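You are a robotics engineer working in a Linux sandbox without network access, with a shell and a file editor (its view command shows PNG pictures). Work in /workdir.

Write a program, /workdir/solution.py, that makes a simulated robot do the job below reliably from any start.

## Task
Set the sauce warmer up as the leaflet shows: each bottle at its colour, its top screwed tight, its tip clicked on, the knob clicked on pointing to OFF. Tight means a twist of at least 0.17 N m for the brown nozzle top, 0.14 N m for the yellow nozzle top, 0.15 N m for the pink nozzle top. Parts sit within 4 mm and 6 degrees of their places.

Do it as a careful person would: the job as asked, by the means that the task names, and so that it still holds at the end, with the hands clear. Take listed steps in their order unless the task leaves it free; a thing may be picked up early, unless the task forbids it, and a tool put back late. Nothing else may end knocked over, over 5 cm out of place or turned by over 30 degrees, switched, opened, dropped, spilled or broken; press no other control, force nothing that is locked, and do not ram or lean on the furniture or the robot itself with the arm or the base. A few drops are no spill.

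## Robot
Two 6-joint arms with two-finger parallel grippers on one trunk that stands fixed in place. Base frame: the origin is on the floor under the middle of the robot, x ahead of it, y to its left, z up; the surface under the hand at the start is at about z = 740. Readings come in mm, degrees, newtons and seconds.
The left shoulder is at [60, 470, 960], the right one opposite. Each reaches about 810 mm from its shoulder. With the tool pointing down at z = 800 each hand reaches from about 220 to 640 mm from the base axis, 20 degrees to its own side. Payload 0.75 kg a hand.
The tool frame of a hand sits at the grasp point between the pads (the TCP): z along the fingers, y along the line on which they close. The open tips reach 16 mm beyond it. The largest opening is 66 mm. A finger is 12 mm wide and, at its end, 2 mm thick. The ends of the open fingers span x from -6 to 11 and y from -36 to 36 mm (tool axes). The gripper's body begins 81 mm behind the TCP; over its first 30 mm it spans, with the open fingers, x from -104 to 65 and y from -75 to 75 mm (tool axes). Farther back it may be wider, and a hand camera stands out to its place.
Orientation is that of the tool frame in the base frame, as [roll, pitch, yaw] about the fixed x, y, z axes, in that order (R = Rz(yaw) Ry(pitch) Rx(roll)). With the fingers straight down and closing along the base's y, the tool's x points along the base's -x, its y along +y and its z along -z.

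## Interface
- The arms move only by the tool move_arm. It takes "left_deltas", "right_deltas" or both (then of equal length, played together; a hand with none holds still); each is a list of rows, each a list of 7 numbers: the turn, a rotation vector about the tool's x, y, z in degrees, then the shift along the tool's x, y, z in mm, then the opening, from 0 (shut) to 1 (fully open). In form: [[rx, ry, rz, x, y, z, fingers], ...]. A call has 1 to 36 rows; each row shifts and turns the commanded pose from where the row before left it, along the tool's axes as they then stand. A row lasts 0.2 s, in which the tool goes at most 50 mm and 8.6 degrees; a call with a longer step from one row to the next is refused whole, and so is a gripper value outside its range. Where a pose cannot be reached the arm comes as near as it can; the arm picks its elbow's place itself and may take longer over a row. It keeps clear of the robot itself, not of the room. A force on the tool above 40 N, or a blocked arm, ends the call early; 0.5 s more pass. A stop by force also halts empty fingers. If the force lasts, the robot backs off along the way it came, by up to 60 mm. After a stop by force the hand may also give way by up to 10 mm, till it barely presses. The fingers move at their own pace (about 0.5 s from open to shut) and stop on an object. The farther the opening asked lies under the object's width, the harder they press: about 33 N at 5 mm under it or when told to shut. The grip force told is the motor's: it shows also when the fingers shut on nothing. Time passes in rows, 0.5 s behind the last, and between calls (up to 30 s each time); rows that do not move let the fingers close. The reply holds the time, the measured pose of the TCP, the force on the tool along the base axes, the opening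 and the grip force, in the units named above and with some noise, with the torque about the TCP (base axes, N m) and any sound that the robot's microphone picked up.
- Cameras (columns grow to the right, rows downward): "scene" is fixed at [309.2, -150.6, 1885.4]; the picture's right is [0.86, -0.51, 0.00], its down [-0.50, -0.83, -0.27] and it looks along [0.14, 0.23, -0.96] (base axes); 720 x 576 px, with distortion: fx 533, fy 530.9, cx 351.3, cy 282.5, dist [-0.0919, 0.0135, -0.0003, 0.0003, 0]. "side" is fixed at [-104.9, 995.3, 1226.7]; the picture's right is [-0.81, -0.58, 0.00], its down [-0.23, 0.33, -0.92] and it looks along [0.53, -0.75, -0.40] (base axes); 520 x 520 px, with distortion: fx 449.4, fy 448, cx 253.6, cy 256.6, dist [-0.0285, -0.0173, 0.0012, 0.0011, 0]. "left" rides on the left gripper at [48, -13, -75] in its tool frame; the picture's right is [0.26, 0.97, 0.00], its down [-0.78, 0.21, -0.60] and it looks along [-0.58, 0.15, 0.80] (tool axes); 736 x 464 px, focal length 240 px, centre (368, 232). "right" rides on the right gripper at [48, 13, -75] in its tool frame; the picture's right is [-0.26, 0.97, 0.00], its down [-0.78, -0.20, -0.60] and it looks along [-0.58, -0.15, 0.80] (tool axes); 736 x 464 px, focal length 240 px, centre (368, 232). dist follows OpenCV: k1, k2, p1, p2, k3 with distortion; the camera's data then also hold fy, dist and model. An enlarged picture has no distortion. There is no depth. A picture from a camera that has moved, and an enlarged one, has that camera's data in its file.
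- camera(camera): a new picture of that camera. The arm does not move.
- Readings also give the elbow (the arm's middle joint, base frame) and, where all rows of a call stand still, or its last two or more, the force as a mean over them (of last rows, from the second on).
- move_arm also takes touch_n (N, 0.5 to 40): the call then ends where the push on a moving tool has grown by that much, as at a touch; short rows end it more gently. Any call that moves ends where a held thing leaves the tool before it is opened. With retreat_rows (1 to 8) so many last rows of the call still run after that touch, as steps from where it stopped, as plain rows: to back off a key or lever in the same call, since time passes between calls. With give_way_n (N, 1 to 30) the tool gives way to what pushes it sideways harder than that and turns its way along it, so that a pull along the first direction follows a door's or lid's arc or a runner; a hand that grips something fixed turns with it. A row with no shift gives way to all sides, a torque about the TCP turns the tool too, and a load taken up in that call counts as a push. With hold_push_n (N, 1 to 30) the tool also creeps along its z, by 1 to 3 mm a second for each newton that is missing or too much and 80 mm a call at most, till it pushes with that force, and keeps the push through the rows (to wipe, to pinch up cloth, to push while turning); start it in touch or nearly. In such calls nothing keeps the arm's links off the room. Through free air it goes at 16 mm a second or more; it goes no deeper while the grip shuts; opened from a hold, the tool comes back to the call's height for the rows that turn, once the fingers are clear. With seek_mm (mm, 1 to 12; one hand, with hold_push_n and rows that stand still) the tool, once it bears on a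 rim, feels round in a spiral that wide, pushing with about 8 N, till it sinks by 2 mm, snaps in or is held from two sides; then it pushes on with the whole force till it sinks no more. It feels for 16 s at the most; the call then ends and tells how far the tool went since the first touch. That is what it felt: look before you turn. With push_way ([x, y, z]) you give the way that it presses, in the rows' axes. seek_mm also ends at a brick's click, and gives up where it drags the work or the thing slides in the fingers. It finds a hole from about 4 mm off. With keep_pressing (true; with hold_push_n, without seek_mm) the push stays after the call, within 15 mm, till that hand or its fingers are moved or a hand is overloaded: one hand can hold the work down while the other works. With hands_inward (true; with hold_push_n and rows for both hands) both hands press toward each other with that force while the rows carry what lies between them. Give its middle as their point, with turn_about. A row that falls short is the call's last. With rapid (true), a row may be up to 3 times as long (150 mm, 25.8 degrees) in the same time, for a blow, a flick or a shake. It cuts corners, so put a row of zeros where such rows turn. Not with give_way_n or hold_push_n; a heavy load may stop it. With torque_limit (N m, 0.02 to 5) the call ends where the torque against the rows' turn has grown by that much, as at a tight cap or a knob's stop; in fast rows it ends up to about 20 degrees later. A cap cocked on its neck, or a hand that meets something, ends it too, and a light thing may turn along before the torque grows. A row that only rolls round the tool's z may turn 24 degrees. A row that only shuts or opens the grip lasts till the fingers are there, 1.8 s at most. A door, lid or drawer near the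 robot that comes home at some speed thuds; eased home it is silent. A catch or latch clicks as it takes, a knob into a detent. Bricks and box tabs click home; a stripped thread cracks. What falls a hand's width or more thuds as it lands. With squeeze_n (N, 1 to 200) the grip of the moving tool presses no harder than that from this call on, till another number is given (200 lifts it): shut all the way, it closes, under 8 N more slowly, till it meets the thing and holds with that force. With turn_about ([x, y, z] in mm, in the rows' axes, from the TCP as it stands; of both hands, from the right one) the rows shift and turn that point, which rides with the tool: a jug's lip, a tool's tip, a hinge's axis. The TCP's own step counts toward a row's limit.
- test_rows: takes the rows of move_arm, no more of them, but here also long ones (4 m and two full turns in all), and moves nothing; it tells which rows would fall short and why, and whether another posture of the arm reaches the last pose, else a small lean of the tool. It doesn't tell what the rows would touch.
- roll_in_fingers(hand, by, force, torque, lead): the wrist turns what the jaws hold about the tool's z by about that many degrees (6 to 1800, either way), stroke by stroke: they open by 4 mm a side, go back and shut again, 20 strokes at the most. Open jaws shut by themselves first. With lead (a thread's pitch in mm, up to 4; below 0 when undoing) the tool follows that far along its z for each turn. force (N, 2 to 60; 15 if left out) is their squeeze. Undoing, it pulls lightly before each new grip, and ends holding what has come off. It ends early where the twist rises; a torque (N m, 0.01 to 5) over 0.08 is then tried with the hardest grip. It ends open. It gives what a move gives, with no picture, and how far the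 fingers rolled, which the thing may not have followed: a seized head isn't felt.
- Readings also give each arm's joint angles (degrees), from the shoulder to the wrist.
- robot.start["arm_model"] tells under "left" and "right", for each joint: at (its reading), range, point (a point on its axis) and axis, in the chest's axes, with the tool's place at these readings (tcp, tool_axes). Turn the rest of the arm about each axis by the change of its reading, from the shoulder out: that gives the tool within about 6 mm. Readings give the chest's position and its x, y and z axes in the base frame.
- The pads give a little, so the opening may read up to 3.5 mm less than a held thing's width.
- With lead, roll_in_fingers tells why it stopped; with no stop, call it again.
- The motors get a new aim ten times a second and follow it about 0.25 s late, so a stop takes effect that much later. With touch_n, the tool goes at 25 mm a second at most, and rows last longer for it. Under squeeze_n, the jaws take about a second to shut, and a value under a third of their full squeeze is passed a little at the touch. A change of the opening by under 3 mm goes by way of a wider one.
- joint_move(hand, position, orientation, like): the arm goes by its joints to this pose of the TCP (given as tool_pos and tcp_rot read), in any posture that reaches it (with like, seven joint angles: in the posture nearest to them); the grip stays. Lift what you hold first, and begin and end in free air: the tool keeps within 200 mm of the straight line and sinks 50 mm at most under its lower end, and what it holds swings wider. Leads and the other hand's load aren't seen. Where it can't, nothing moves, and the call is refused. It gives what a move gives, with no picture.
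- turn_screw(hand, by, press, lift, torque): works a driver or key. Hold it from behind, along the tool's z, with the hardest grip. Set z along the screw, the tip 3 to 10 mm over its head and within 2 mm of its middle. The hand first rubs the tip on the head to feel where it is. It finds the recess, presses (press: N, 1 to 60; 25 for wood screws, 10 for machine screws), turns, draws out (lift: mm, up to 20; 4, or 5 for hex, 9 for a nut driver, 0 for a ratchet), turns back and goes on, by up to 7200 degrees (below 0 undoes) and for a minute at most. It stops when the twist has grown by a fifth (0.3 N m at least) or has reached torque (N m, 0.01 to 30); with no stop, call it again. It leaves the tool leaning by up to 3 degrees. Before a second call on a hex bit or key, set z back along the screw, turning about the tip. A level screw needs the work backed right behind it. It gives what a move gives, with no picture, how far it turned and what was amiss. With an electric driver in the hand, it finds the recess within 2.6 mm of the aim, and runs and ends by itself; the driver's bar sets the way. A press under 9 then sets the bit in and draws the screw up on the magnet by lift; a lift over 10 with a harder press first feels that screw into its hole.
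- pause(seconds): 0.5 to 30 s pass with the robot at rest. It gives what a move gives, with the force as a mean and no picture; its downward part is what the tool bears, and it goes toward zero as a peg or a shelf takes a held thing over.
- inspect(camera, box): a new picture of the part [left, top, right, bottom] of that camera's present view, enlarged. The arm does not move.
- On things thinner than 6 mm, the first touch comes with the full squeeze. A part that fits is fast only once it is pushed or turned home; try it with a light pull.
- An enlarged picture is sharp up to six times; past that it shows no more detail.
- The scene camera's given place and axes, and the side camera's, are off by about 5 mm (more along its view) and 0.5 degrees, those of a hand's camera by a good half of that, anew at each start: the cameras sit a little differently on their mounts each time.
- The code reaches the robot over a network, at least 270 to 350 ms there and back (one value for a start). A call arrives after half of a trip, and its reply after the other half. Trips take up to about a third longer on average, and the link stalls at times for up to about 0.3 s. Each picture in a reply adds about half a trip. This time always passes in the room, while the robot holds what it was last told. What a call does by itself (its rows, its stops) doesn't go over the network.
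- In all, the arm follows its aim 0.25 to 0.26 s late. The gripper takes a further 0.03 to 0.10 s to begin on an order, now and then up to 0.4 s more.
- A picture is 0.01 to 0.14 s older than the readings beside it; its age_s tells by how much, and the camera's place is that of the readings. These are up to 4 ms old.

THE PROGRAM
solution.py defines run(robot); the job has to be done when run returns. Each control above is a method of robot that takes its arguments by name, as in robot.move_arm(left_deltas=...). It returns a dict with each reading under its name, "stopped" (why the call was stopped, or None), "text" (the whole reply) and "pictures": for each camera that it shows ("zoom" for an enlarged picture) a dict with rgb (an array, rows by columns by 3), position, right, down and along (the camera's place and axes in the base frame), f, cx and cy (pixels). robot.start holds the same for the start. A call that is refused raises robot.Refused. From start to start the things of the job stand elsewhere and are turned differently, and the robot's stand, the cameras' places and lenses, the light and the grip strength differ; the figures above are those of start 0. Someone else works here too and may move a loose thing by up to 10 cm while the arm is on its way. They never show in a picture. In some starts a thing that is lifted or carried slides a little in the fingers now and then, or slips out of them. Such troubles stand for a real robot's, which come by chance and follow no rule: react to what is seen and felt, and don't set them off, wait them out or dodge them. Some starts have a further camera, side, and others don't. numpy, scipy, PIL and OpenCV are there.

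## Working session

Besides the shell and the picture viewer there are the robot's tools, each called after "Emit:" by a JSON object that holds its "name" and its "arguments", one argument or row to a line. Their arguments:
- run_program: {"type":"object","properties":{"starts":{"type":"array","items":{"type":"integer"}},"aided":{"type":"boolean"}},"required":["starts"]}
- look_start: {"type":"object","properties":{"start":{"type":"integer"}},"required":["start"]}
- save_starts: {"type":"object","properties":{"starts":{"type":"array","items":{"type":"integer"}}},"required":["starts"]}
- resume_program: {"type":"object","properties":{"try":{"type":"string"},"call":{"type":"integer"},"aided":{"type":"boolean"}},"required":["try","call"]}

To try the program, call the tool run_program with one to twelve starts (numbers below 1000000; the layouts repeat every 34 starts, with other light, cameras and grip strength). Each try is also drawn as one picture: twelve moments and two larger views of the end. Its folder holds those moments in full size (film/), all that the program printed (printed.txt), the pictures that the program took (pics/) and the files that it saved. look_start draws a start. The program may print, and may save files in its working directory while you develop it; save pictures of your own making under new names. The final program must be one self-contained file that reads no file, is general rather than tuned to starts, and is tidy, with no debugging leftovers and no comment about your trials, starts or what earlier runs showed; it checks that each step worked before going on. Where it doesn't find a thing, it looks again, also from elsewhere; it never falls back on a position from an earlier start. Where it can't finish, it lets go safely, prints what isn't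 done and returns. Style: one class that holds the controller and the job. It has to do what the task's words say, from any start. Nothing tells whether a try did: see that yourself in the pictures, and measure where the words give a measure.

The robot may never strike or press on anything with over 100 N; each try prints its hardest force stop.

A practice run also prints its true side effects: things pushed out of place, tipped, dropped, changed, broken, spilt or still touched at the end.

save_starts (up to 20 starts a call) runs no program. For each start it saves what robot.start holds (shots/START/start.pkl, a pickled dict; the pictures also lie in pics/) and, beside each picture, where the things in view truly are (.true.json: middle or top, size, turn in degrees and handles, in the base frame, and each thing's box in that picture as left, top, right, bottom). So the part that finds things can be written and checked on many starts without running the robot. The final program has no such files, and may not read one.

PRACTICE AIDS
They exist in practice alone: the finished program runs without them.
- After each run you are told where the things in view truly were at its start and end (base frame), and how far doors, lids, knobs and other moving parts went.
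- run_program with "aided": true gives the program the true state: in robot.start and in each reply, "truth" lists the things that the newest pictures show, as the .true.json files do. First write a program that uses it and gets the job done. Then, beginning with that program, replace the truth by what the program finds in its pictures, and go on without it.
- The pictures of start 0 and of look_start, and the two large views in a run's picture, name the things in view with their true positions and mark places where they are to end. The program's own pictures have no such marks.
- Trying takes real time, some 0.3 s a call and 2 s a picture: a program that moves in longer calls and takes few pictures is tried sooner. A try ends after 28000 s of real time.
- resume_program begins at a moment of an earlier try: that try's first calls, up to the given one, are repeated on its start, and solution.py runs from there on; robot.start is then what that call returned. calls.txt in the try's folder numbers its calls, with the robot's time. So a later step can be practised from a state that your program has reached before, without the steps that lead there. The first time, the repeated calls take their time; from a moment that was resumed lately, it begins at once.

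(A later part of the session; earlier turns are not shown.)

```bash
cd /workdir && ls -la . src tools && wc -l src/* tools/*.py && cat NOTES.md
```

```text
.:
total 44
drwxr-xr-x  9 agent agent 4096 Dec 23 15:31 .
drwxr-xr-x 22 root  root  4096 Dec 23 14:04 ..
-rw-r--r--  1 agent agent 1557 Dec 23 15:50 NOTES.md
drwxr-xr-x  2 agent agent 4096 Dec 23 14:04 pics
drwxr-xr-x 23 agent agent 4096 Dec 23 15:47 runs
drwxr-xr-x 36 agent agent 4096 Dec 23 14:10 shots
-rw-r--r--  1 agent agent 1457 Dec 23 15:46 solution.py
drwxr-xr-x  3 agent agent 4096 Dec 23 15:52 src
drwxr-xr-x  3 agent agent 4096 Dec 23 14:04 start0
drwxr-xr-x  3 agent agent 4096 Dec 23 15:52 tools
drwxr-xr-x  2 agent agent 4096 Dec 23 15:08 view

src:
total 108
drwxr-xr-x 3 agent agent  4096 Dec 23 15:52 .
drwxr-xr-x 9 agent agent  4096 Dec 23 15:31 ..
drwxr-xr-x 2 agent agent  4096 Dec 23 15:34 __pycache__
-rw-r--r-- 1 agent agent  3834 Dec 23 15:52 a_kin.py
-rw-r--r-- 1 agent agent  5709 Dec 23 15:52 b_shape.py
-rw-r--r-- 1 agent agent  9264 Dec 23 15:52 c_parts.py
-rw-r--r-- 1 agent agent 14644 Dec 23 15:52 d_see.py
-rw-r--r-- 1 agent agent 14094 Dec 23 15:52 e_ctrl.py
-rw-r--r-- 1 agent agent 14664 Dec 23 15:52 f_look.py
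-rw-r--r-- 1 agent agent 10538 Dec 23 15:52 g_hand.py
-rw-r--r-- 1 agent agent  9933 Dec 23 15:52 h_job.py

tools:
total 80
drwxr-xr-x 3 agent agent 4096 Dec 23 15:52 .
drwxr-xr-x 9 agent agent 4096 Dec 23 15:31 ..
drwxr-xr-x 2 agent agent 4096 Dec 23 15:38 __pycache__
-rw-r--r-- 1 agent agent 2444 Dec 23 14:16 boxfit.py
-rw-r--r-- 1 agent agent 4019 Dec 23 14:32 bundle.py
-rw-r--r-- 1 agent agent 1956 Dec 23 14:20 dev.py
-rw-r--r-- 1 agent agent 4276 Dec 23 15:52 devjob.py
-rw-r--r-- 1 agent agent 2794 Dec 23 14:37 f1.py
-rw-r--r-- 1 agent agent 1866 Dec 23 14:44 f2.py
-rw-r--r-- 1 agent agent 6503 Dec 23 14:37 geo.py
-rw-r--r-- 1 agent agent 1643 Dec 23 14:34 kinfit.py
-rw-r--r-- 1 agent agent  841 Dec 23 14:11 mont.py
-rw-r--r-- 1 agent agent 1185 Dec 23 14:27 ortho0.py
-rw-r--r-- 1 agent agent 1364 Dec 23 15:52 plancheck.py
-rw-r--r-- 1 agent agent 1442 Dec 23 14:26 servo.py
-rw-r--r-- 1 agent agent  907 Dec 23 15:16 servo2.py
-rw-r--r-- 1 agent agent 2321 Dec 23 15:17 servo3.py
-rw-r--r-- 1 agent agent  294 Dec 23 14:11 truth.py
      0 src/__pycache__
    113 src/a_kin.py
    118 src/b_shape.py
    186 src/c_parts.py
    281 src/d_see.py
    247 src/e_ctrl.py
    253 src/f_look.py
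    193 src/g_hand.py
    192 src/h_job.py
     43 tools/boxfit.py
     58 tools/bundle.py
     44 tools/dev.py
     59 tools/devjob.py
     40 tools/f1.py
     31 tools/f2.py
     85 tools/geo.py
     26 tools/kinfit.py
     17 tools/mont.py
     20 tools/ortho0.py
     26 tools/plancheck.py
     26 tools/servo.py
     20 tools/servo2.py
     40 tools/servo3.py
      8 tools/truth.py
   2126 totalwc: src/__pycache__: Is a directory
```

```bash
cd /workdir && cat src/a_kin.py src/b_shape.py src/c_parts.py
```

```text
import functools
import itertools
import math
from types import SimpleNamespace

import cv2
import numpy as np
from scipy.optimize import least_squares
from scipy.spatial import ConvexHull
from scipy.spatial.transform import Rotation

# ----------------------------------------------------------------------------------------------
# Poses (4 x 4, mm) and the arm's kinematics (joint angles in radians, the left arm unmirrored)
# ----------------------------------------------------------------------------------------------
HANDS = ("left", "right")
SHOULDER = {"left": np.array([60.0, 470.0, 960.0]), "right": np.array([60.0, -470.0, 960.0])}
UPPER_ARM, UPPER_BEND, FOREARM, HAND_LENGTH = 305.85, math.radians(11.23), 300.0, 199.8
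JOINT_LOW = np.radians([-170, -100, 6, -170, -100, -170])
JOINT_HIGH = np.radians([170, 69, 172, 170, 123, 170])
FULL_OPENING = 66.0
UP = np.array([0.0, 0.0, 1.0])
DEG = math.pi / 180


def unit(v):
    return v / np.maximum(np.linalg.norm(v, axis=-1, keepdims=True), 1e-12)


def wrap(angle, period=2 * math.pi):
    return (angle + period / 2) % period - period / 2


def rot(vector):
    return cv2.Rodrigues(np.asarray(vector, float))[0]


def rotvec(matrix):
    return Rotation.from_matrix(matrix).as_rotvec()


def rot_y(angle):
    c, s = math.cos(angle), math.sin(angle)
    return np.array([[c, 0, s], [0, 1, 0], [-s, 0, c]])


def rot_z(angle):
    c, s = math.cos(angle), math.sin(angle)
    return np.array([[c, -s, 0], [s, c, 0], [0, 0, 1]])


def pose(position=(0, 0, 0), rotation=None):
    T = np.eye(4)
    T[:3, 3] = position
    if rotation is not None:
        T[:3, :3] = rotation
    return T


def inv(T):
    return pose(-T[:3, :3].T @ T[:3, 3], T[:3, :3].T)


def apply(T, points):
    return np.asarray(points, float) @ T[:3, :3].T + T[:3, 3]


def shifted(T, by):
    return pose(T[:3, 3] + by, T[:3, :3])


def yaw_of(T):
    return math.atan2(T[1, 0], T[0, 0])


def forward(hand, q, with_axes=False):
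    """Tool pose for joint angles; with_axes also gives each joint's axis and a point on it."""
    waist = rot_z(q[0])
    elbow = SHOULDER[hand] + UPPER_ARM * (waist @ rot_y(q[1] + UPPER_BEND))[:, 2]
    fore = waist @ rot_y(q[1] + q[2]) @ rot_z(q[3])
    wrist = elbow + FOREARM * fore[:, 2]
    tool = fore @ rot_y(q[4]) @ rot_z(q[5])
    T = pose(wrist + HAND_LENGTH * tool[:, 2], tool)
    if not with_axes:
        return T
    axes = np.array([UP, waist[:, 1], waist[:, 1], fore[:, 2], fore[:, 1], tool[:, 2]])
    return T, axes, np.array([SHOULDER[hand], SHOULDER[hand], elbow, wrist, wrist, wrist])


def jacobian(hand, q):
    T, axes, points = forward(hand, q, True)
    return np.vstack([np.cross(axes, T[:3, 3] - points).T, axes.T])


def inverse(hand, T):
    """Joint angles (elbow up, wrist bent down) for a tool pose, or None when out of reach."""
    wrist = T[:3, 3] - HAND_LENGTH * T[:3, 2] - SHOULDER[hand]
    cosine = (wrist @ wrist - UPPER_ARM ** 2 - FOREARM ** 2) / (2 * UPPER_ARM * FOREARM)
    if abs(cosine) > 1:
        return None
    bend = math.acos(cosine)
    lean = math.atan2(math.hypot(wrist[0], wrist[1]), wrist[2])
    lean -= math.atan2(FOREARM * math.sin(bend), UPPER_ARM + FOREARM * cosine)
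    q = [math.atan2(wrist[1], wrist[0]), lean - UPPER_BEND, bend + UPPER_BEND]
    R = (rot_z(q[0]) @ rot_y(q[1] + q[2])).T @ T[:3, :3]
    return np.array(q + [math.atan2(R[1, 2], R[0, 2]), math.acos(np.clip(R[2, 2], -1, 1)),
                         math.atan2(R[2, 1], -R[2, 0])])


def tool_down(heading, tilt=0.0, towards=None):
    """Tool axes with the fingers down and the camera looking along `heading`; with `tilt` the
    fingers point out by that much in the direction `towards`."""
    towards = heading if towards is None else towards
    return rot_z(towards) @ rot_y(-tilt) @ rot_z(heading - towards) @ rot_y(math.pi)
from a_kin import *  #DEV


# ----------------------------------------------------------------------------------------------
# Shapes. An edge sample is a row: point, tangent and the normals of the two faces that meet there.
# ----------------------------------------------------------------------------------------------
def circle(radius, count, x=0.0, y=0.0):
    """Points and tangents round a circle, anticlockwise."""
    a = (np.arange(count) + 0.5) * 2 * math.pi / count
    return np.c_[x + radius * np.cos(a), y + radius * np.sin(a), -np.sin(a), np.cos(a)]


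def rectangle(length, width, counts, x=0.0, y=0.0, corner=2.0):
    """Points and tangents along the straight sides of a rectangle, anticlockwise."""
    sides = []
    for k, (along, across) in enumerate([(length, width), (width, length)] * 2):
        s = (np.arange(counts[k % 2]) + 0.5) / counts[k % 2] - 0.5
        t = rot_z(k * math.pi / 2)[:2, 0]
        points = np.outer(s * (along - 2 * corner), t) + np.array([t[1], -t[0]]) * across / 2
        sides.append(np.c_[points + [x, y], np.tile(t, (len(s), 1))])
    return np.vstack(sides)


def level(outline, z):
    return np.c_[outline[:, :2], np.full(len(outline), float(z))]


def rim(outline, z, above=90.0, below=0.0):
    """A level edge; above and below are the elevations of its faces' normals (180: a hole)."""
    out = np.c_[outline[:, 3], -outline[:, 2], np.zeros(len(outline))]
    normals = [out * math.cos(a * DEG) + UP * math.sin(a * DEG) for a in (above, below)]
    return np.hstack([level(outline, z), level(outline[:, 2:], 0)] + normals)


def line(start, end, count, normal, other):
    start, end = np.array(start, float), np.array(end, float)
    points = start + np.outer((np.arange(count) + 0.5) / count, end - start)
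    return np.c_[points, np.tile(np.r_[unit(end - start), normal, other], (count, 1))]


def posts(length, width, low, high, count, x=0.0):
    """The four upright edges of a box."""
    return np.vstack([line([x + i * length / 2, j * width / 2, low],
                           [x + i * length / 2, j * width / 2, high], count, [i, 0, 0], [0, j, 0])
                      for i in (-1, 1) for j in (-1, 1)])


def moved_edges(T, edges):
    turned = (edges.reshape(-1, 3) @ T[:3, :3].T).reshape(-1, 12)
    turned[:, :3] += T[:3, 3]
    return turned


def grid(*values):
    return np.array(list(itertools.product(*values)), float)


def shape(edges, solids, profile=()):
    """A shape from its edge samples and the corner points of its convex pieces."""
    corners = np.vstack(solids)
    planes = [np.unique(ConvexHull(s).equations.round(5), axis=0) for s in solids]
    middle = (corners.min(0) + corners.max(0)) / 2
    return SimpleNamespace(edges=np.vstack(edges), planes=planes, solids=solids, corners=corners,
                           profile=np.array(profile, float), middle=middle,
                           height=corners[:, 2].max(),
                           radius=np.linalg.norm(corners[:, :2], axis=1).max(),
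                           bound=np.linalg.norm(corners - middle, axis=1).max())


def turned(profile, pieces, counts, edges=(), solids=()):
    """A shape turned from (radius, height) pairs; pieces are the profile's convex stretches."""
    steps = np.diff(profile, axis=0)
    slopes = np.r_[-90, np.degrees(np.arctan2(-steps[:, 0], steps[:, 1])), 90]
    rims = [rim(circle(r, n), z, slopes[k + 1], slopes[k])
            for k, ((r, z), n) in enumerate(zip(profile, counts)) if n]
    hulls = [np.vstack([level(circle(r, 16), z) for r, z in profile[a:b + 1]]) for a, b in pieces]
    return shape(rims + list(edges), hulls + list(solids), profile)


def outline_from(body, eye):
    """Edge samples as seen from eye, those of a turned shape's flanks included: points, tangents,
    outward directions, which of them show (a rounded edge only in outline) and which are outline."""
    E = body.edges
    to_eye = unit(eye - E[:, :3])
    first, second = (np.sum(E[:, k:k + 3] * to_eye, axis=1) > 0 for k in (6, 9))
    alike = np.sum(E[:, 6:9] * E[:, 9:], axis=1)
    shows = np.where((alike > 0.8) & (alike < 0.9999), first ^ second, first | second)
    parts = [(E[:, :3], E[:, 3:6], E[:, 6:9] + E[:, 9:], shows, first ^ second)]
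    for (r0, z0), (r1, z1) in zip(body.profile, body.profile[1:]):
        count = int(min(16, (z1 - z0) // 1.6))
        if not count:
            continue
        cosine = (r0 + (eye[2] - z0) * (r1 - r0) / (z1 - z0)) / (math.hypot(*eye[:2]) + 1e-9)
        for side in (-1, 1):
            a = math.atan2(eye[1], eye[0]) + side * math.acos(np.clip(cosine, -1, 1))
            out = rot_z(a)[:, 0]
            L = line(out * r0 + UP * z0, out * r1 + UP * z1, count, out, out)
            seen = np.full(count, abs(cosine) < 0.9)
            parts.append((L[:, :3], L[:, 3:6], L[:, 6:9], seen, seen))
    return [np.concatenate(column) for column in zip(*parts)]


def hidden(body, points, eye, margin):
    """Which points the body, grown by margin, hides from the eye (all in the body's frame)."""
    result = np.zeros(len(points), bool)
    for planes in body.planes:
        at_point = points @ planes[:, :3].T + planes[:, 3] - margin
        at_eye = planes[:, :3] @ eye + planes[:, 3] - margin
        crossing = at_point / (at_point - at_eye + 1e-9)
        enter = np.where(at_point > 0, np.where(at_eye > 0, 2.0, crossing), 0.0).max(1)
        leave = np.where((at_point <= 0) & (at_eye > 0), crossing, 1.0).min(1)
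        result |= enter < leave
    return result


def distance(body, points):
    """About how far points (in the body's frame) lie outside the body."""
    return np.min([(points @ p[:, :3].T + p[:, 3]).max(1) for p in body.planes], axis=0)
from b_shape import *  #DEV


# ----------------------------------------------------------------------------------------------
# The parts, each in its own frame with the origin under its middle. The housing's x runs toward
# the knob and its y toward OFF; the knob's y is its pointer.
# ----------------------------------------------------------------------------------------------
TABLE = 740.0
COLOURS = ("brown", "yellow", "pink")
TIGHT = {"brown": 0.17, "yellow": 0.14, "pink": 0.15}
WELL = np.array([-32.3, 5.9, 20.0])
SHAFT = np.array([119.1, 6.0, 87.0])
HOLE_PITCH = 71.0
NO_POINTS = np.zeros((0, 3))


def described(body, core=NO_POINTS, ring=NO_POINTS, period=None):
    """Adds points that show the part's colour (core), points beside it that don't (ring), and
    the turn after which it looks the same again (None: it is round)."""
    body.core, body.ring, body.period = core, ring, period
    return body


def housing_shape():
    x, y, _ = WELL
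    edges = [rim(rectangle(311.6, 131.4, (36, 18)), 83.7),
             rim(rectangle(226.2, 95.2, (28, 14), x, y), 83.7, below=180),
             rim(rectangle(311.6, 131.4, (16, 8)), 20, above=0),
             rim(circle(7.1, 16, *SHAFT[:2]), 87), posts(311.6, 131.4, 20, 83.7, 7)]
    edges += [rim(rectangle(69, 14.4, (5, 2), -35 + 71.4 * k, -53), 83.7, below=90)
              for k in (-1, 0, 1)]
    walls = [grid((-156, 156), (-66, y - 48), (0, 83.7)), grid((-156, 156), (y + 48, 66), (0, 83.7)),
             grid((-156, x - 113), (-66, 66), (0, 83.7)), grid((x + 113, 156), (-66, 66), (0, 83.7))]
    core = np.vstack([grid((92, 120, 147), (-52, -38, 52), (83.7,)),
                      grid((-130, -80, -30, 20), (60,), (83.7,))])
    return described(shape(edges, walls), core, period=2 * math.pi)


def pan_shape():
    edges = [rim(rectangle(222.8, 92.8, (30, 12), corner=10), 83),
             rim(rectangle(223.5, 93, (12, 5), corner=10), 0, above=0, below=-90),
             rim(rectangle(220.4, 89.8, (16, 6), corner=10), 1.2, above=180, below=90)]
    walls = [grid((-111.4, 111.4), (45 * s, 46.4 * s), (0, 83)) for s in (-1, 1)]
    walls += [grid((110 * s, 111.4 * s), (-46.4, 46.4), (0, 83)) for s in (-1, 1)]
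    return described(shape(edges, walls + [grid((-111, 111), (-46, 46), (0, 1.2))]), period=math.pi)


def plate_shape():
    edges = [rim(rectangle(231.8, 97.9, (24, 10)), 12.2),
             rim(rectangle(231.8, 97.9, (12, 6)), 8.5, above=0, below=-90)]
    edges += [rim(circle(27.1, 24, k * HOLE_PITCH), 12.2, below=180) for k in (-1, 0, 1)]
    solids = [grid((-116, 116), (-49, 49), (8.5, 12.2))]
    for x in (-113.3, 113.3):
        edges += [rim(rectangle(4.6, 31.4, (1, 6), x, corner=1), 32), posts(4.6, 31.4, 12, 32, 3, x)]
        solids.append(grid((x - 2.3, x + 2.3), (-15.7, 15.7), (12, 32)))
    core = grid((-104, -36, 36, 104), (-36, 36), (12.2,))
    ring = np.vstack([grid((-71, 0, 71), (0,), (12.2,)), grid((-60, 60), (-68, 68), (12.2,))])
    return described(shape(edges, solids), core, ring, math.pi)


def leaflet_shape():
    sheet = pose([0, -96, 4.5], rot([60.1 * DEG, 0, 0]))
    edges = [rim(rectangle(421, 300, (30, 20), 0, 150), 0, below=90),
             rim(rectangle(159, 65, (24, 12), 101, 43), 0, below=90)]
    solid = np.vstack([apply(sheet, grid((-210, 210), (0, 300), (0,))),
                       grid((-210, 210), (-96, 96), (0,))])
    core = apply(sheet, grid((150, 176), (18, 68), (0.5,)))
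    return described(shape([moved_edges(sheet, e) for e in edges], [solid]), core,
                     period=2 * math.pi)


def bottle_shape():
    body = turned([(25.9, 0), (25.9, 120), (24.3, 127), (16.2, 137), (16.2, 148.6)],
                  [(0, 3), (3, 4)], [24, 32, 48, 0, 40], [rim(circle(14.8, 40), 148.6, below=180)])
    return described(body, grid((0,), (-17, 0, 17), (25, 70, 112)), grid((0,), (-35, 35), (40, 110)))


def top_shape():
    body = turned([(19.9, 0), (19.9, 16), (8.8, 16), (4.2, 32), (3.1, 32), (3.1, 41.5)],
                  [(0, 1), (2, 3), (4, 5)], [32, 48, 16, 0, 0, 12])
    return described(body, level(circle(13, 8), 12), grid((-8, 8), (-27, 27), (8,)))


def tip_shape():
    body = turned([(6.75, 0), (6.75, 14), (5.1, 18.8)], [(0, 2)], [24, 16, 24])
    return described(body, level(circle(2.5, 4), 11), grid((-3, 3), (-13, 13), (10,)))


def knob_shape():
    body = turned([(16.9, 0), (16.9, 7.5), (15.6, 12)], [(0, 2)], [32, 32, 24],
                  [rim(rectangle(9.6, 28, (4, 12)), 25.5), posts(9.6, 28, 12, 25.5, 3),
                   rim(rectangle(3, 11, (2, 8), 0, 7.5, 0), 26, below=90)],
                  [grid((-4.8, 4.8), (-14, 14), (12, 25.5))])
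    return described(body, level(circle(11, 8), 8), level(circle(26, 8), 8), 2 * math.pi)


SHAPES = {"housing": housing_shape(), "leaflet": leaflet_shape(), "pan": pan_shape(),
          "plate": plate_shape(), "bottle": bottle_shape(), "top": top_shape(),
          "tip": tip_shape(), "knob": knob_shape()}


# For each kind: what it sits in, where, and how deep it goes in before it rests.
SEATS = {"pan": ("housing", WELL, 63.7), "plate": ("pan", (0, 0, 74.5), 8.5),
         "bottle": ("plate", (0, 0, -70.5), 82.7), "top": ("{} bottle", (0, 0, 142.9), 5.7),
         "tip": ("{} top", (0, 0, 32.3), 9.2), "knob": ("housing", SHAFT, 8.4)}
THREAD_TURN, THREAD_DEPTH = 720 * DEG, 6.0


def kind_of(name):
    return name.split()[-1]


def shape_of(name):
    return SHAPES[kind_of(name)]


def holder_of(name):
    return SEATS[kind_of(name)][0].format(name.split()[0])


def colour_of(name):
    return {"housing": "red", "leaflet": "red", "plate": "black", "knob": "black",
            "pan": None}.get(name, name.split()[0])


# ----------------------------------------------------------------------------------------------
# The hand, in the tool's frame
# ----------------------------------------------------------------------------------------------
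MOUNT = {"left": pose([48, -12.7, -75], rot(np.radians([-31.146, -23.976, 72.432]))),
         "right": pose([48, 12.7, -75], rot(np.radians([-25.673, -33.356, 100.788])))}


def fingers_shape(opening):
    edges, solids = [], []
    for s in (-1, 1):
        def at(x, out, z):
            return [x, s * (opening / 2 + out), z]
        inward = [0, -s, 0]
        edges += [line(at(-2.2, 0.6, 16.7), at(8.6, 0.6, 16.7), 10, inward, [0, 0, 1]),
                  line(at(-2.2, 0.6, 16.7), at(-20.4, 5.6, -34.8), 16, inward, [-1, 0, 0]),
                  line(at(8.6, 0.6, 16.7), at(15.4, 7.3, -34.8), 8, inward, [1, 0, 0]),
                  line(at(7.7, 2.8, 16.7), at(18.2, 25.1, -34.8), 16, [1, 0, 0], [0, s, 0])]
        solids.append(np.array([at(-2.2, 0.6, 16.7), at(8.6, 0.6, 16.7), at(7.7, 2.8, 16.7),
                                at(-28, 10, -60), at(18.5, 11, -60), at(23, 35, -60),
                                at(-25, 33, -60)]))
    return shape(edges, solids)


def hand_balls(opening):
    """Balls (x, y, z, radius) that cover the fingers, the gripper's body and its two cameras."""
    balls = [[x, s * (opening / 2 + out), z, radius] for s in (-1, 1)
             for xs, out, z, radius in (((-1, 3, 7), 1.5, 14, 2), ((-3, 2, 7), 4, 6, 3.5),
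                                        ((-5, 1, 7), 7, -4, 5.5), ((-9, 0, 8), 11, -18, 8),
                                        ((-13, -2, 9), 15, -34, 10), ((-19, -4, 11), 20, -52, 13),
                                        ((-14, 10), 20, -72, 15))
             for x in xs]
    return np.vstack([balls, grid((-18, 4, 26), (-61, -40, -20, 0, 20, 40, 61), (-95,), (16,)),
                      grid((54,), (-13, 13), (-82,), (15,)),
                      grid((-50, -82), (-10, 10), (-116,), (24,)),
                      grid((0,), (0,), (-135, -170, -200), (38,))])


def grips_at(x, y, floor, width, opening, tilts, spins, heading=0.0, cost=0.0):
    """Grips that pinch a part at (x, y) with the fingertips down to `floor`, one for each tilt.
    Each may also be taken turned about the part's axis, by any of `spins` equal steps."""
    grips = []
    for tilt in tilts:
        R = tool_down(heading * DEG, tilt * DEG)
        lowest = min(R[2] @ (-2.2, 0, 16.7), R[2] @ (8.6, 0, 16.7))
        at = np.r_[(x, y) - R[:2] @ (2, 0, 13), floor - lowest]
        angles = np.arange(spins) * 2 * math.pi / spins
        grips.append(SimpleNamespace(poses=[pose(rotation=rot_z(a)) @ pose(at, R) for a in angles],
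                                     spins=angles, width=width, opening=opening,
                                     cost=cost + abs(tilt) / 10))
    return grips


BOTH_WAYS = (0, 8, -8, 16, -16, 24, -24, 32)
GRIPS = {"pan": sum((grips_at(0, y, 66, 1.4, 30, BOTH_WAYS, 2) for y in (-45.8, 45.8)), []),
         "plate": sum((grips_at(0, 38 * s, 4, 21.8, 42, BOTH_WAYS, 2)
                       + grips_at(35.5 * s, 0, 4, 17.5, 38, BOTH_WAYS, 2, 90) for s in (-1, 1)), []),
         "bottle": grips_at(0, 0, 97, 51.8, 66, (0, 6, 12, 20, 30, 40, 50, 60, 70, 80), 24),
         "top": grips_at(0, 0, 5, 39.8, 56, (0, 4, 8, 12, 16, 22, 30, 38), 24),
         "tip": grips_at(0, 0, 5, 13.5, 32, (0, 5, 10, 16, 22, 30, 38), 24),
         "knob": (grips_at(0, 0, 14, 9.6, 28, BOTH_WAYS, 2, 90)
                  + grips_at(0, 0, 2.5, 33.8, 50, (0, 8, 16, 24, 32, 38), 24, cost=3))}
```

```bash
cd /workdir && cat src/d_see.py
```

```text
from c_parts import *  #DEV


# ----------------------------------------------------------------------------------------------
# Pictures
# ----------------------------------------------------------------------------------------------
def make_view(picture, white):
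    axes = np.c_[picture["right"], picture["down"], picture["along"]]
    return SimpleNamespace(image=picture["rgb"].astype(np.float32) / np.float32(white),
                           f=float(picture["f"]), fy=float(picture.get("fy", picture["f"])),
                           cx=float(picture["cx"]) - 0.5, cy=float(picture["cy"]) - 0.5,
                           dist=[float(k) for k in picture.get("dist", ())][:2], layers={},
                           told=pose(picture["position"], Rotation.from_matrix(axes).as_matrix()))


def white_of(picture):
    """The colour cast of a camera, from the bright and nearly grey pixels of a whole picture."""
    pixels = picture["rgb"].reshape(-1, 3).astype(float) + 1
    pixels = pixels[(pixels.min(1) > 0.55 * pixels.max(1)) & (pixels.max(1) < 248)]
    pixels = pixels[pixels[:, 1] >= np.percentile(pixels[:, 1], 75)]
    return np.median(pixels / pixels[:, :1], axis=0)


def project(view, points):
    """Pixels of points given in the camera's frame; what lies behind it falls far outside."""
    depth = np.maximum(points[..., 2], 1.0)
    x, y = points[..., 0] / depth, points[..., 1] / depth
    if view.dist:
        r2 = np.minimum(x * x + y * y, 1.5)
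        gain = 1 + r2 * (view.dist[0] + view.dist[1] * r2)
        x, y = x * gain, y * gain
    return np.stack([view.f * x + view.cx, view.fy * y + view.cy], axis=-1)


def sample(image, pixels):
    return cv2.remap(image, pixels.astype(np.float32, copy=False), None, cv2.INTER_LINEAR)


def nudged(T, step, about):
    """T after a turn step[:3] about the point `about` and a shift step[3:], in its own axes."""
    R = rot(step[:3])
    return T @ pose(about + step[3:] - R @ about, R)


def step_to(T, other, about):
    """The step that nudges T onto another pose."""
    change = inv(T) @ other
    return np.r_[rotvec(change[:3, :3]), apply(change, about) - about]


def visible_edges(view, body, T, blockers):
    """The body's edge samples that the picture shows. T and the blockers' poses are in the
    camera's frame. Gives the points, their pixels and outward normals there, and the silhouette."""
    eye = inv(T)[:3, 3]
    points, tangents, outward, seen, silhouette = outline_from(body, eye)
    placed = apply(T, points)
    pixels = project(view, placed)
    seen = seen & ~hidden(body, points, eye, -0.3)
    whole = max(seen.sum(), 1)
    seen &= np.all((pixels > 3) & (pixels < np.array(view.image.shape[1::-1]) - 4), axis=1)
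    for other, where, margin in blockers:
        back = inv(where)
        seen[seen] = ~hidden(other, apply(back, placed[seen]), back[:3, 3], margin)
    along = unit(project(view, apply(T, points + 0.1 * tangents)) - pixels)
    lengths = np.linalg.norm(np.cross(tangents, unit(eye - points)), axis=1)
    normals = along[:, ::-1] * [1, -1]
    away = project(view, apply(T, points + 0.1 * outward)) - pixels
    normals *= np.where(np.sum(normals * away, axis=1) < 0, -1, 1)[:, None]
    return SimpleNamespace(points=points[seen], tangents=tangents[seen], pixels=pixels[seen],
                           normals=normals[seen], silhouette=silhouette[seen], lengths=lengths[seen],
                           index=np.flatnonzero(seen),  #DEV
                           share=seen.sum() / whole)


def contrast(change, brightness):
    """How strong a colour change is, with a change of hue counting more than one of shade."""
    relative = change / (brightness + 25)
    shade = relative.mean(-1, keepdims=True)
    return np.sqrt(shade[..., 0] ** 2 + 3 * np.sum((relative - shade) ** 2, axis=-1))


def edge_peaks(view, seen, reach, stride):
    """Places (pixels along the normal) and strengths of the picture's edges near each sample."""
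    steps = np.arange(-math.ceil(reach / stride) - 3, math.ceil(reach / stride) + 4) * stride
    pixels = seen.pixels[:, None] + steps[:, None] * seen.normals[:, None]
    side = (seen.normals[:, ::-1] * [stride, -stride])[:, None]
    colours = sum(sample(view.image, pixels + k * side) for k in (-1.5, -0.5, 0.5, 1.5)) / 4
    change = colours[:, 2:] - colours[:, :-2]
    strength = contrast(change, cv2.blur(colours, (5, 1))[:, 1:-1])[:, 1:-1]
    size = contrast(change, colours.mean(1, keepdims=True))
    before, here, after = size[:, :-2], size[:, 1:-1], size[:, 2:]
    peak = (here > before) & (here >= after)
    shift = 0.5 * (after - before) / np.maximum(2 * here - before - after, 1e-6)
    inside = np.all((pixels > 2) & (pixels < np.array(view.image.shape[1::-1]) - 3), axis=2)
    strength = strength ** 2 / (strength ** 2 + 0.07 ** 2) * (0.7 + np.minimum(strength, 0.3))
    return steps[2:-2] + np.where(peak, shift, 0) * stride, strength * (peak & inside[:, 2:-2])


def fit_edges(view, body, T, spread, reach, blockers=(), prior=None):
    """Fits the body's pose in the camera's frame to the picture's edges, starting from T.
    spread: how far each of the six pose values may stray from prior; reach: how far to look (mm).
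    Gives the pose, what the picture tells of it (information matrix) and the share of edges met."""
    prior = T if prior is None else prior
    scale = view.f / max(apply(T, body.middle)[2], 40.0)
    stride = float(np.clip(scale / 6, 1, 2))
    fine = max(0.7, 0.17 * scale)
    result = SimpleNamespace(pose=T, information=np.zeros((6, 6)), support=0.0, share=0.0)
    for width in np.geomspace(max(reach * scale / 2, 2 * fine), fine, 4):
        seen = visible_edges(view, body, T, blockers)
        if len(seen.points) < 12:
            return result
        places, strengths = edge_peaks(view, seen, 2.5 * width + 2, stride)
        rows = np.arange(len(places))
        for _ in range(4):
            def offsets(step):
                pixels = project(view, apply(nudged(T, step, body.middle), seen.points))
                return np.sum((pixels - seen.pixels) * seen.normals, axis=1)
            now = offsets(np.zeros(6))
            J = np.stack([(offsets(step) - now) * 1e4 for step in np.eye(6) * 1e-4], axis=1)
            likely = strengths * np.exp(-0.5 * ((places - now[:, None]) / width) ** 2)
            best = likely.argmax(1)
            weights = likely[rows, best] * seen.lengths
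            information = J.T @ (J * weights[:, None]) / (2 * width) ** 2
            to_prior = step_to(T, prior, body.middle)
            pull = J.T @ (weights * (places[rows, best] - now)) / (2 * width) ** 2
            T = nudged(T, np.linalg.solve(information + np.diag(spread ** -2.0),
                                          pull + to_prior / spread ** 2), body.middle)
    return SimpleNamespace(pose=T, information=information, support=weights.sum() / seen.lengths.sum(),
                           seen=seen, weights=weights / seen.lengths, found=seen.pixels + seen.normals * places[rows, best][:, None],  #DEV
                           share=seen.share)


def edge_field(image, blur):
    """For each pixel the direction of the edges near it, as the cosine and sine of twice the angle;
    a clean edge gives about 1."""
    smooth = cv2.GaussianBlur(image, (0, 0), 0.7)
    slopes = []
    for dx in (1, 0):
        relative = cv2.Sobel(smooth, cv2.CV_32F, dx, 1 - dx, scale=0.25) / (smooth + 25)
        shade = relative.mean(2, keepdims=True)
        slopes.append(0.58 * shade + 1.7 * (relative - shade))
    gx, gy = slopes
    field = np.dstack([np.sum(gx * gx - gy * gy, axis=2), np.sum(2 * gx * gy, axis=2)])
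    size = np.linalg.norm(field, axis=2)
    field /= (cv2.dilate(size, np.ones((3, 3))) + 0.06 ** 2)[..., None]
    return cv2.GaussianBlur(field, (0, 0), blur) * math.hypot(blur, 1)


def placed_at(poses, points):
    """Points under many poses at once: poses x points x 3."""
    poses = poses.astype(np.float32)
    return np.float32(points) @ poses[:, :3, :3].transpose(0, 2, 1) + poses[:, None, :3, 3]


def edge_match(view, field, poses, points, tangents):
    """How well each edge sample meets an edge of the picture, under each pose; also its pixel."""
    pixels = project(view, placed_at(poses, points))
    along = project(view, placed_at(poses, points + tangents)) - pixels
    x, y = along[..., 0], along[..., 1]
    found = sample(field, pixels)
    match = (found[..., 0] * (y * y - x * x) - found[..., 1] * 2 * x * y) / (x * x + y * y + 1e-9)
    return np.clip(match, -0.3, 1), pixels


def reduced(view, factor):
    """The same view with a smaller picture."""
    if factor >= 1:
        return view
    image = cv2.resize(view.image, None, fx=factor, fy=factor, interpolation=cv2.INTER_AREA)
    return SimpleNamespace(**{**vars(view), "image": image, "f": view.f * factor,
                              "fy": view.fy * factor, "cx": (view.cx + 0.5) * factor - 0.5,
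                              "cy": (view.cy + 0.5) * factor - 0.5})


def colour_map(image, colour):
    """How much each pixel looks like a part of this colour, from 0 to 1."""
    hue, saturation, value = cv2.split(cv2.cvtColor(image + 3, cv2.COLOR_RGB2HSV))
    if colour == "black":
        coarse = cv2.resize(value, (32, 24), interpolation=cv2.INTER_AREA)
        around = cv2.resize(cv2.dilate(coarse, np.ones((5, 5))), value.shape[::-1])
        return np.clip((0.72 - value / around) / 0.2, 0, 1) * np.clip((0.28 - saturation) / 0.12, 0, 1)
    middle, width, pale = {"red": (3, 11, 0.2), "brown": (16, 13, 0.1), "yellow": (39, 14, 0.18),
                           "pink": (-19, 14, 0.15)}[colour]
    return (np.clip((width - np.abs(wrap(hue - middle, 360))) / 5, 0, 1)
            * np.clip((saturation - pale) / 0.15, 0, 1))


def layer(view, zoom, what):
    """The view reduced by about `zoom`, and its edge field (what = None) or a colour's map."""
    step = int(np.clip(round(-2 * math.log2(zoom)), 0, 8))
    if (step, "view") not in view.layers:
        view.layers[step, "view"] = reduced(view, 2 ** (-step / 2))
    small = view.layers[step, "view"]
    if (step, what) not in view.layers:
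        view.layers[step, what] = (colour_map(small.image, what) if what
                                   else edge_field(small.image, 1.0))
    return small, view.layers[step, what]


def free_mask(view, blockers):
    """1 where none of the blockers (poses in the camera's frame) covers the picture."""
    mask = np.ones(view.image.shape[:2], np.float32)
    for body, where, _ in blockers:
        for solid in body.solids:
            pixels = np.clip(project(view, apply(where, solid)), -2e4, 2e4).astype(np.int32)
            cv2.fillConvexPoly(mask, cv2.convexHull(pixels), 0)
    return cv2.erode(mask, np.ones((9, 9)))


def rate(view, name, poses, step, blockers=None):
    """How well the part fits the picture at each pose (camera's frame, about `step` mm apart), and
    how much of it is in view. With blockers the poses lie close together and what hides the part
    is allowed for; without, they may lie anywhere on the table."""
    body, colour = shape_of(name), colour_of(name)
    core, ring = body.core, body.ring
    if blockers is None:
        eye = [400, 0, 500] if body.profile.size else [0, -300, 3000]
        points, tangents, _, seen, silhouette = outline_from(body, np.array(eye, float))
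        seen = np.flatnonzero(silhouette if body.profile.size else seen)
        seen = seen[::math.ceil(len(seen) / (16 if body.profile.size else 48))]
        points, tangents, share = points[seen], tangents[seen], 1.0
        depth = np.percentile(np.linalg.norm(poses[:, :3, 3], axis=1), 20) * 0.8
    else:
        T = poses[len(poses) // 2]
        seen = visible_edges(view, body, T, blockers)
        points, tangents, share = seen.points, seen.tangents, seen.share
        depth = max(apply(T, body.middle)[2], 60)
        if len(points) < 10:
            return np.zeros(len(poses)), np.zeros(len(poses))
    zoom = 1.6 * depth / (step * view.f)
    small, field = layer(view, zoom, None)
    free = cv2.resize(view.free, small.image.shape[1::-1], interpolation=cv2.INTER_AREA)
    match, pixels = edge_match(small, field, poses, points, tangents)
    shown = sample(free, pixels)
    score = np.sum(match * shown, axis=1) / (shown.sum(1) + 2)
    if colour:
        pixels = project(small, placed_at(poses, np.vstack([core, ring])))
        clear = sample(free, pixels)
        tone = sample(layer(view, zoom, colour)[1], pixels) * clear
        inner, outer = (tone[:, part].sum(1) / (clear[:, part].sum(1) + 0.3)
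                        for part in (slice(len(core)), slice(len(core), None)))
        weight = 0.55 if body.profile.size else 0.25
        score = (1 - weight) * score + weight * (inner - 0.7 * outer)
    return score, shown.mean(1) * share


def fit_part(view, name, T, spread, blockers):
    """Fits a part that lies within about twice `spread` of T, from the starts that look best."""
    body = shape_of(name)
    steps = np.random.default_rng(0).normal(size=(2001, 6)) * spread
    steps[1000] = 0
    poses = np.tile(np.eye(4), (len(steps), 1, 1))
    poses[:, :3, :3] = Rotation.from_rotvec(steps[:, :3]).as_matrix()
    poses[:, :3, 3] = body.middle + steps[:, 3:] - poses[:, :3, :3] @ body.middle
    poses = T @ poses
    step = spread[3:].max() / 3
    starts = np.argsort(-rate(view, name, poses, step, blockers)[0])[[0, 1, 3, 8]]
    fits = [fit_edges(view, body, poses[k], spread, 1 + step, blockers, T) for k in (1000, *starts)]
    return max(fits, key=lambda fit: fit.support
               - 0.01 * np.sum((step_to(fit.pose, T, body.middle) / spread) ** 2))


def pointing(view, T):
    """The knob's pose, turned round if its white mark lies on the other half of the bar."""
    mark = grid((-0.6, 0.6), (5, 7, 9, 11), (26,))
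    ahead, behind = (sample(view.image, project(view, apply(T, mark * [1, s, 1]))[None]).mean()
                     for s in (1, -1))
    return T if ahead > behind else T @ pose(rotation=rot_z(math.pi))


def tone(view, name, T):  #DEV
    colours = sample(view.image, project(view, apply(T, np.vstack([shape_of(name).core, [[0, 0, 0]]])))[None])  #DEV
    return np.array([colour_map(colours, c).mean() for c in COLOURS])  #DEV
def upright(places):
    """Poses on the table from rows of x, y and yaw."""
    poses = np.tile(np.eye(4, dtype=np.float32), (len(places), 1, 1))
    poses[:, :2, 3], poses[:, 2, 3] = places[:, :2], TABLE
    poses[:, 0, 0] = poses[:, 1, 1] = np.cos(places[:, 2])
    poses[:, 1, 0] = np.sin(places[:, 2])
    poses[:, 0, 1] = -poses[:, 1, 0]
    return poses
```

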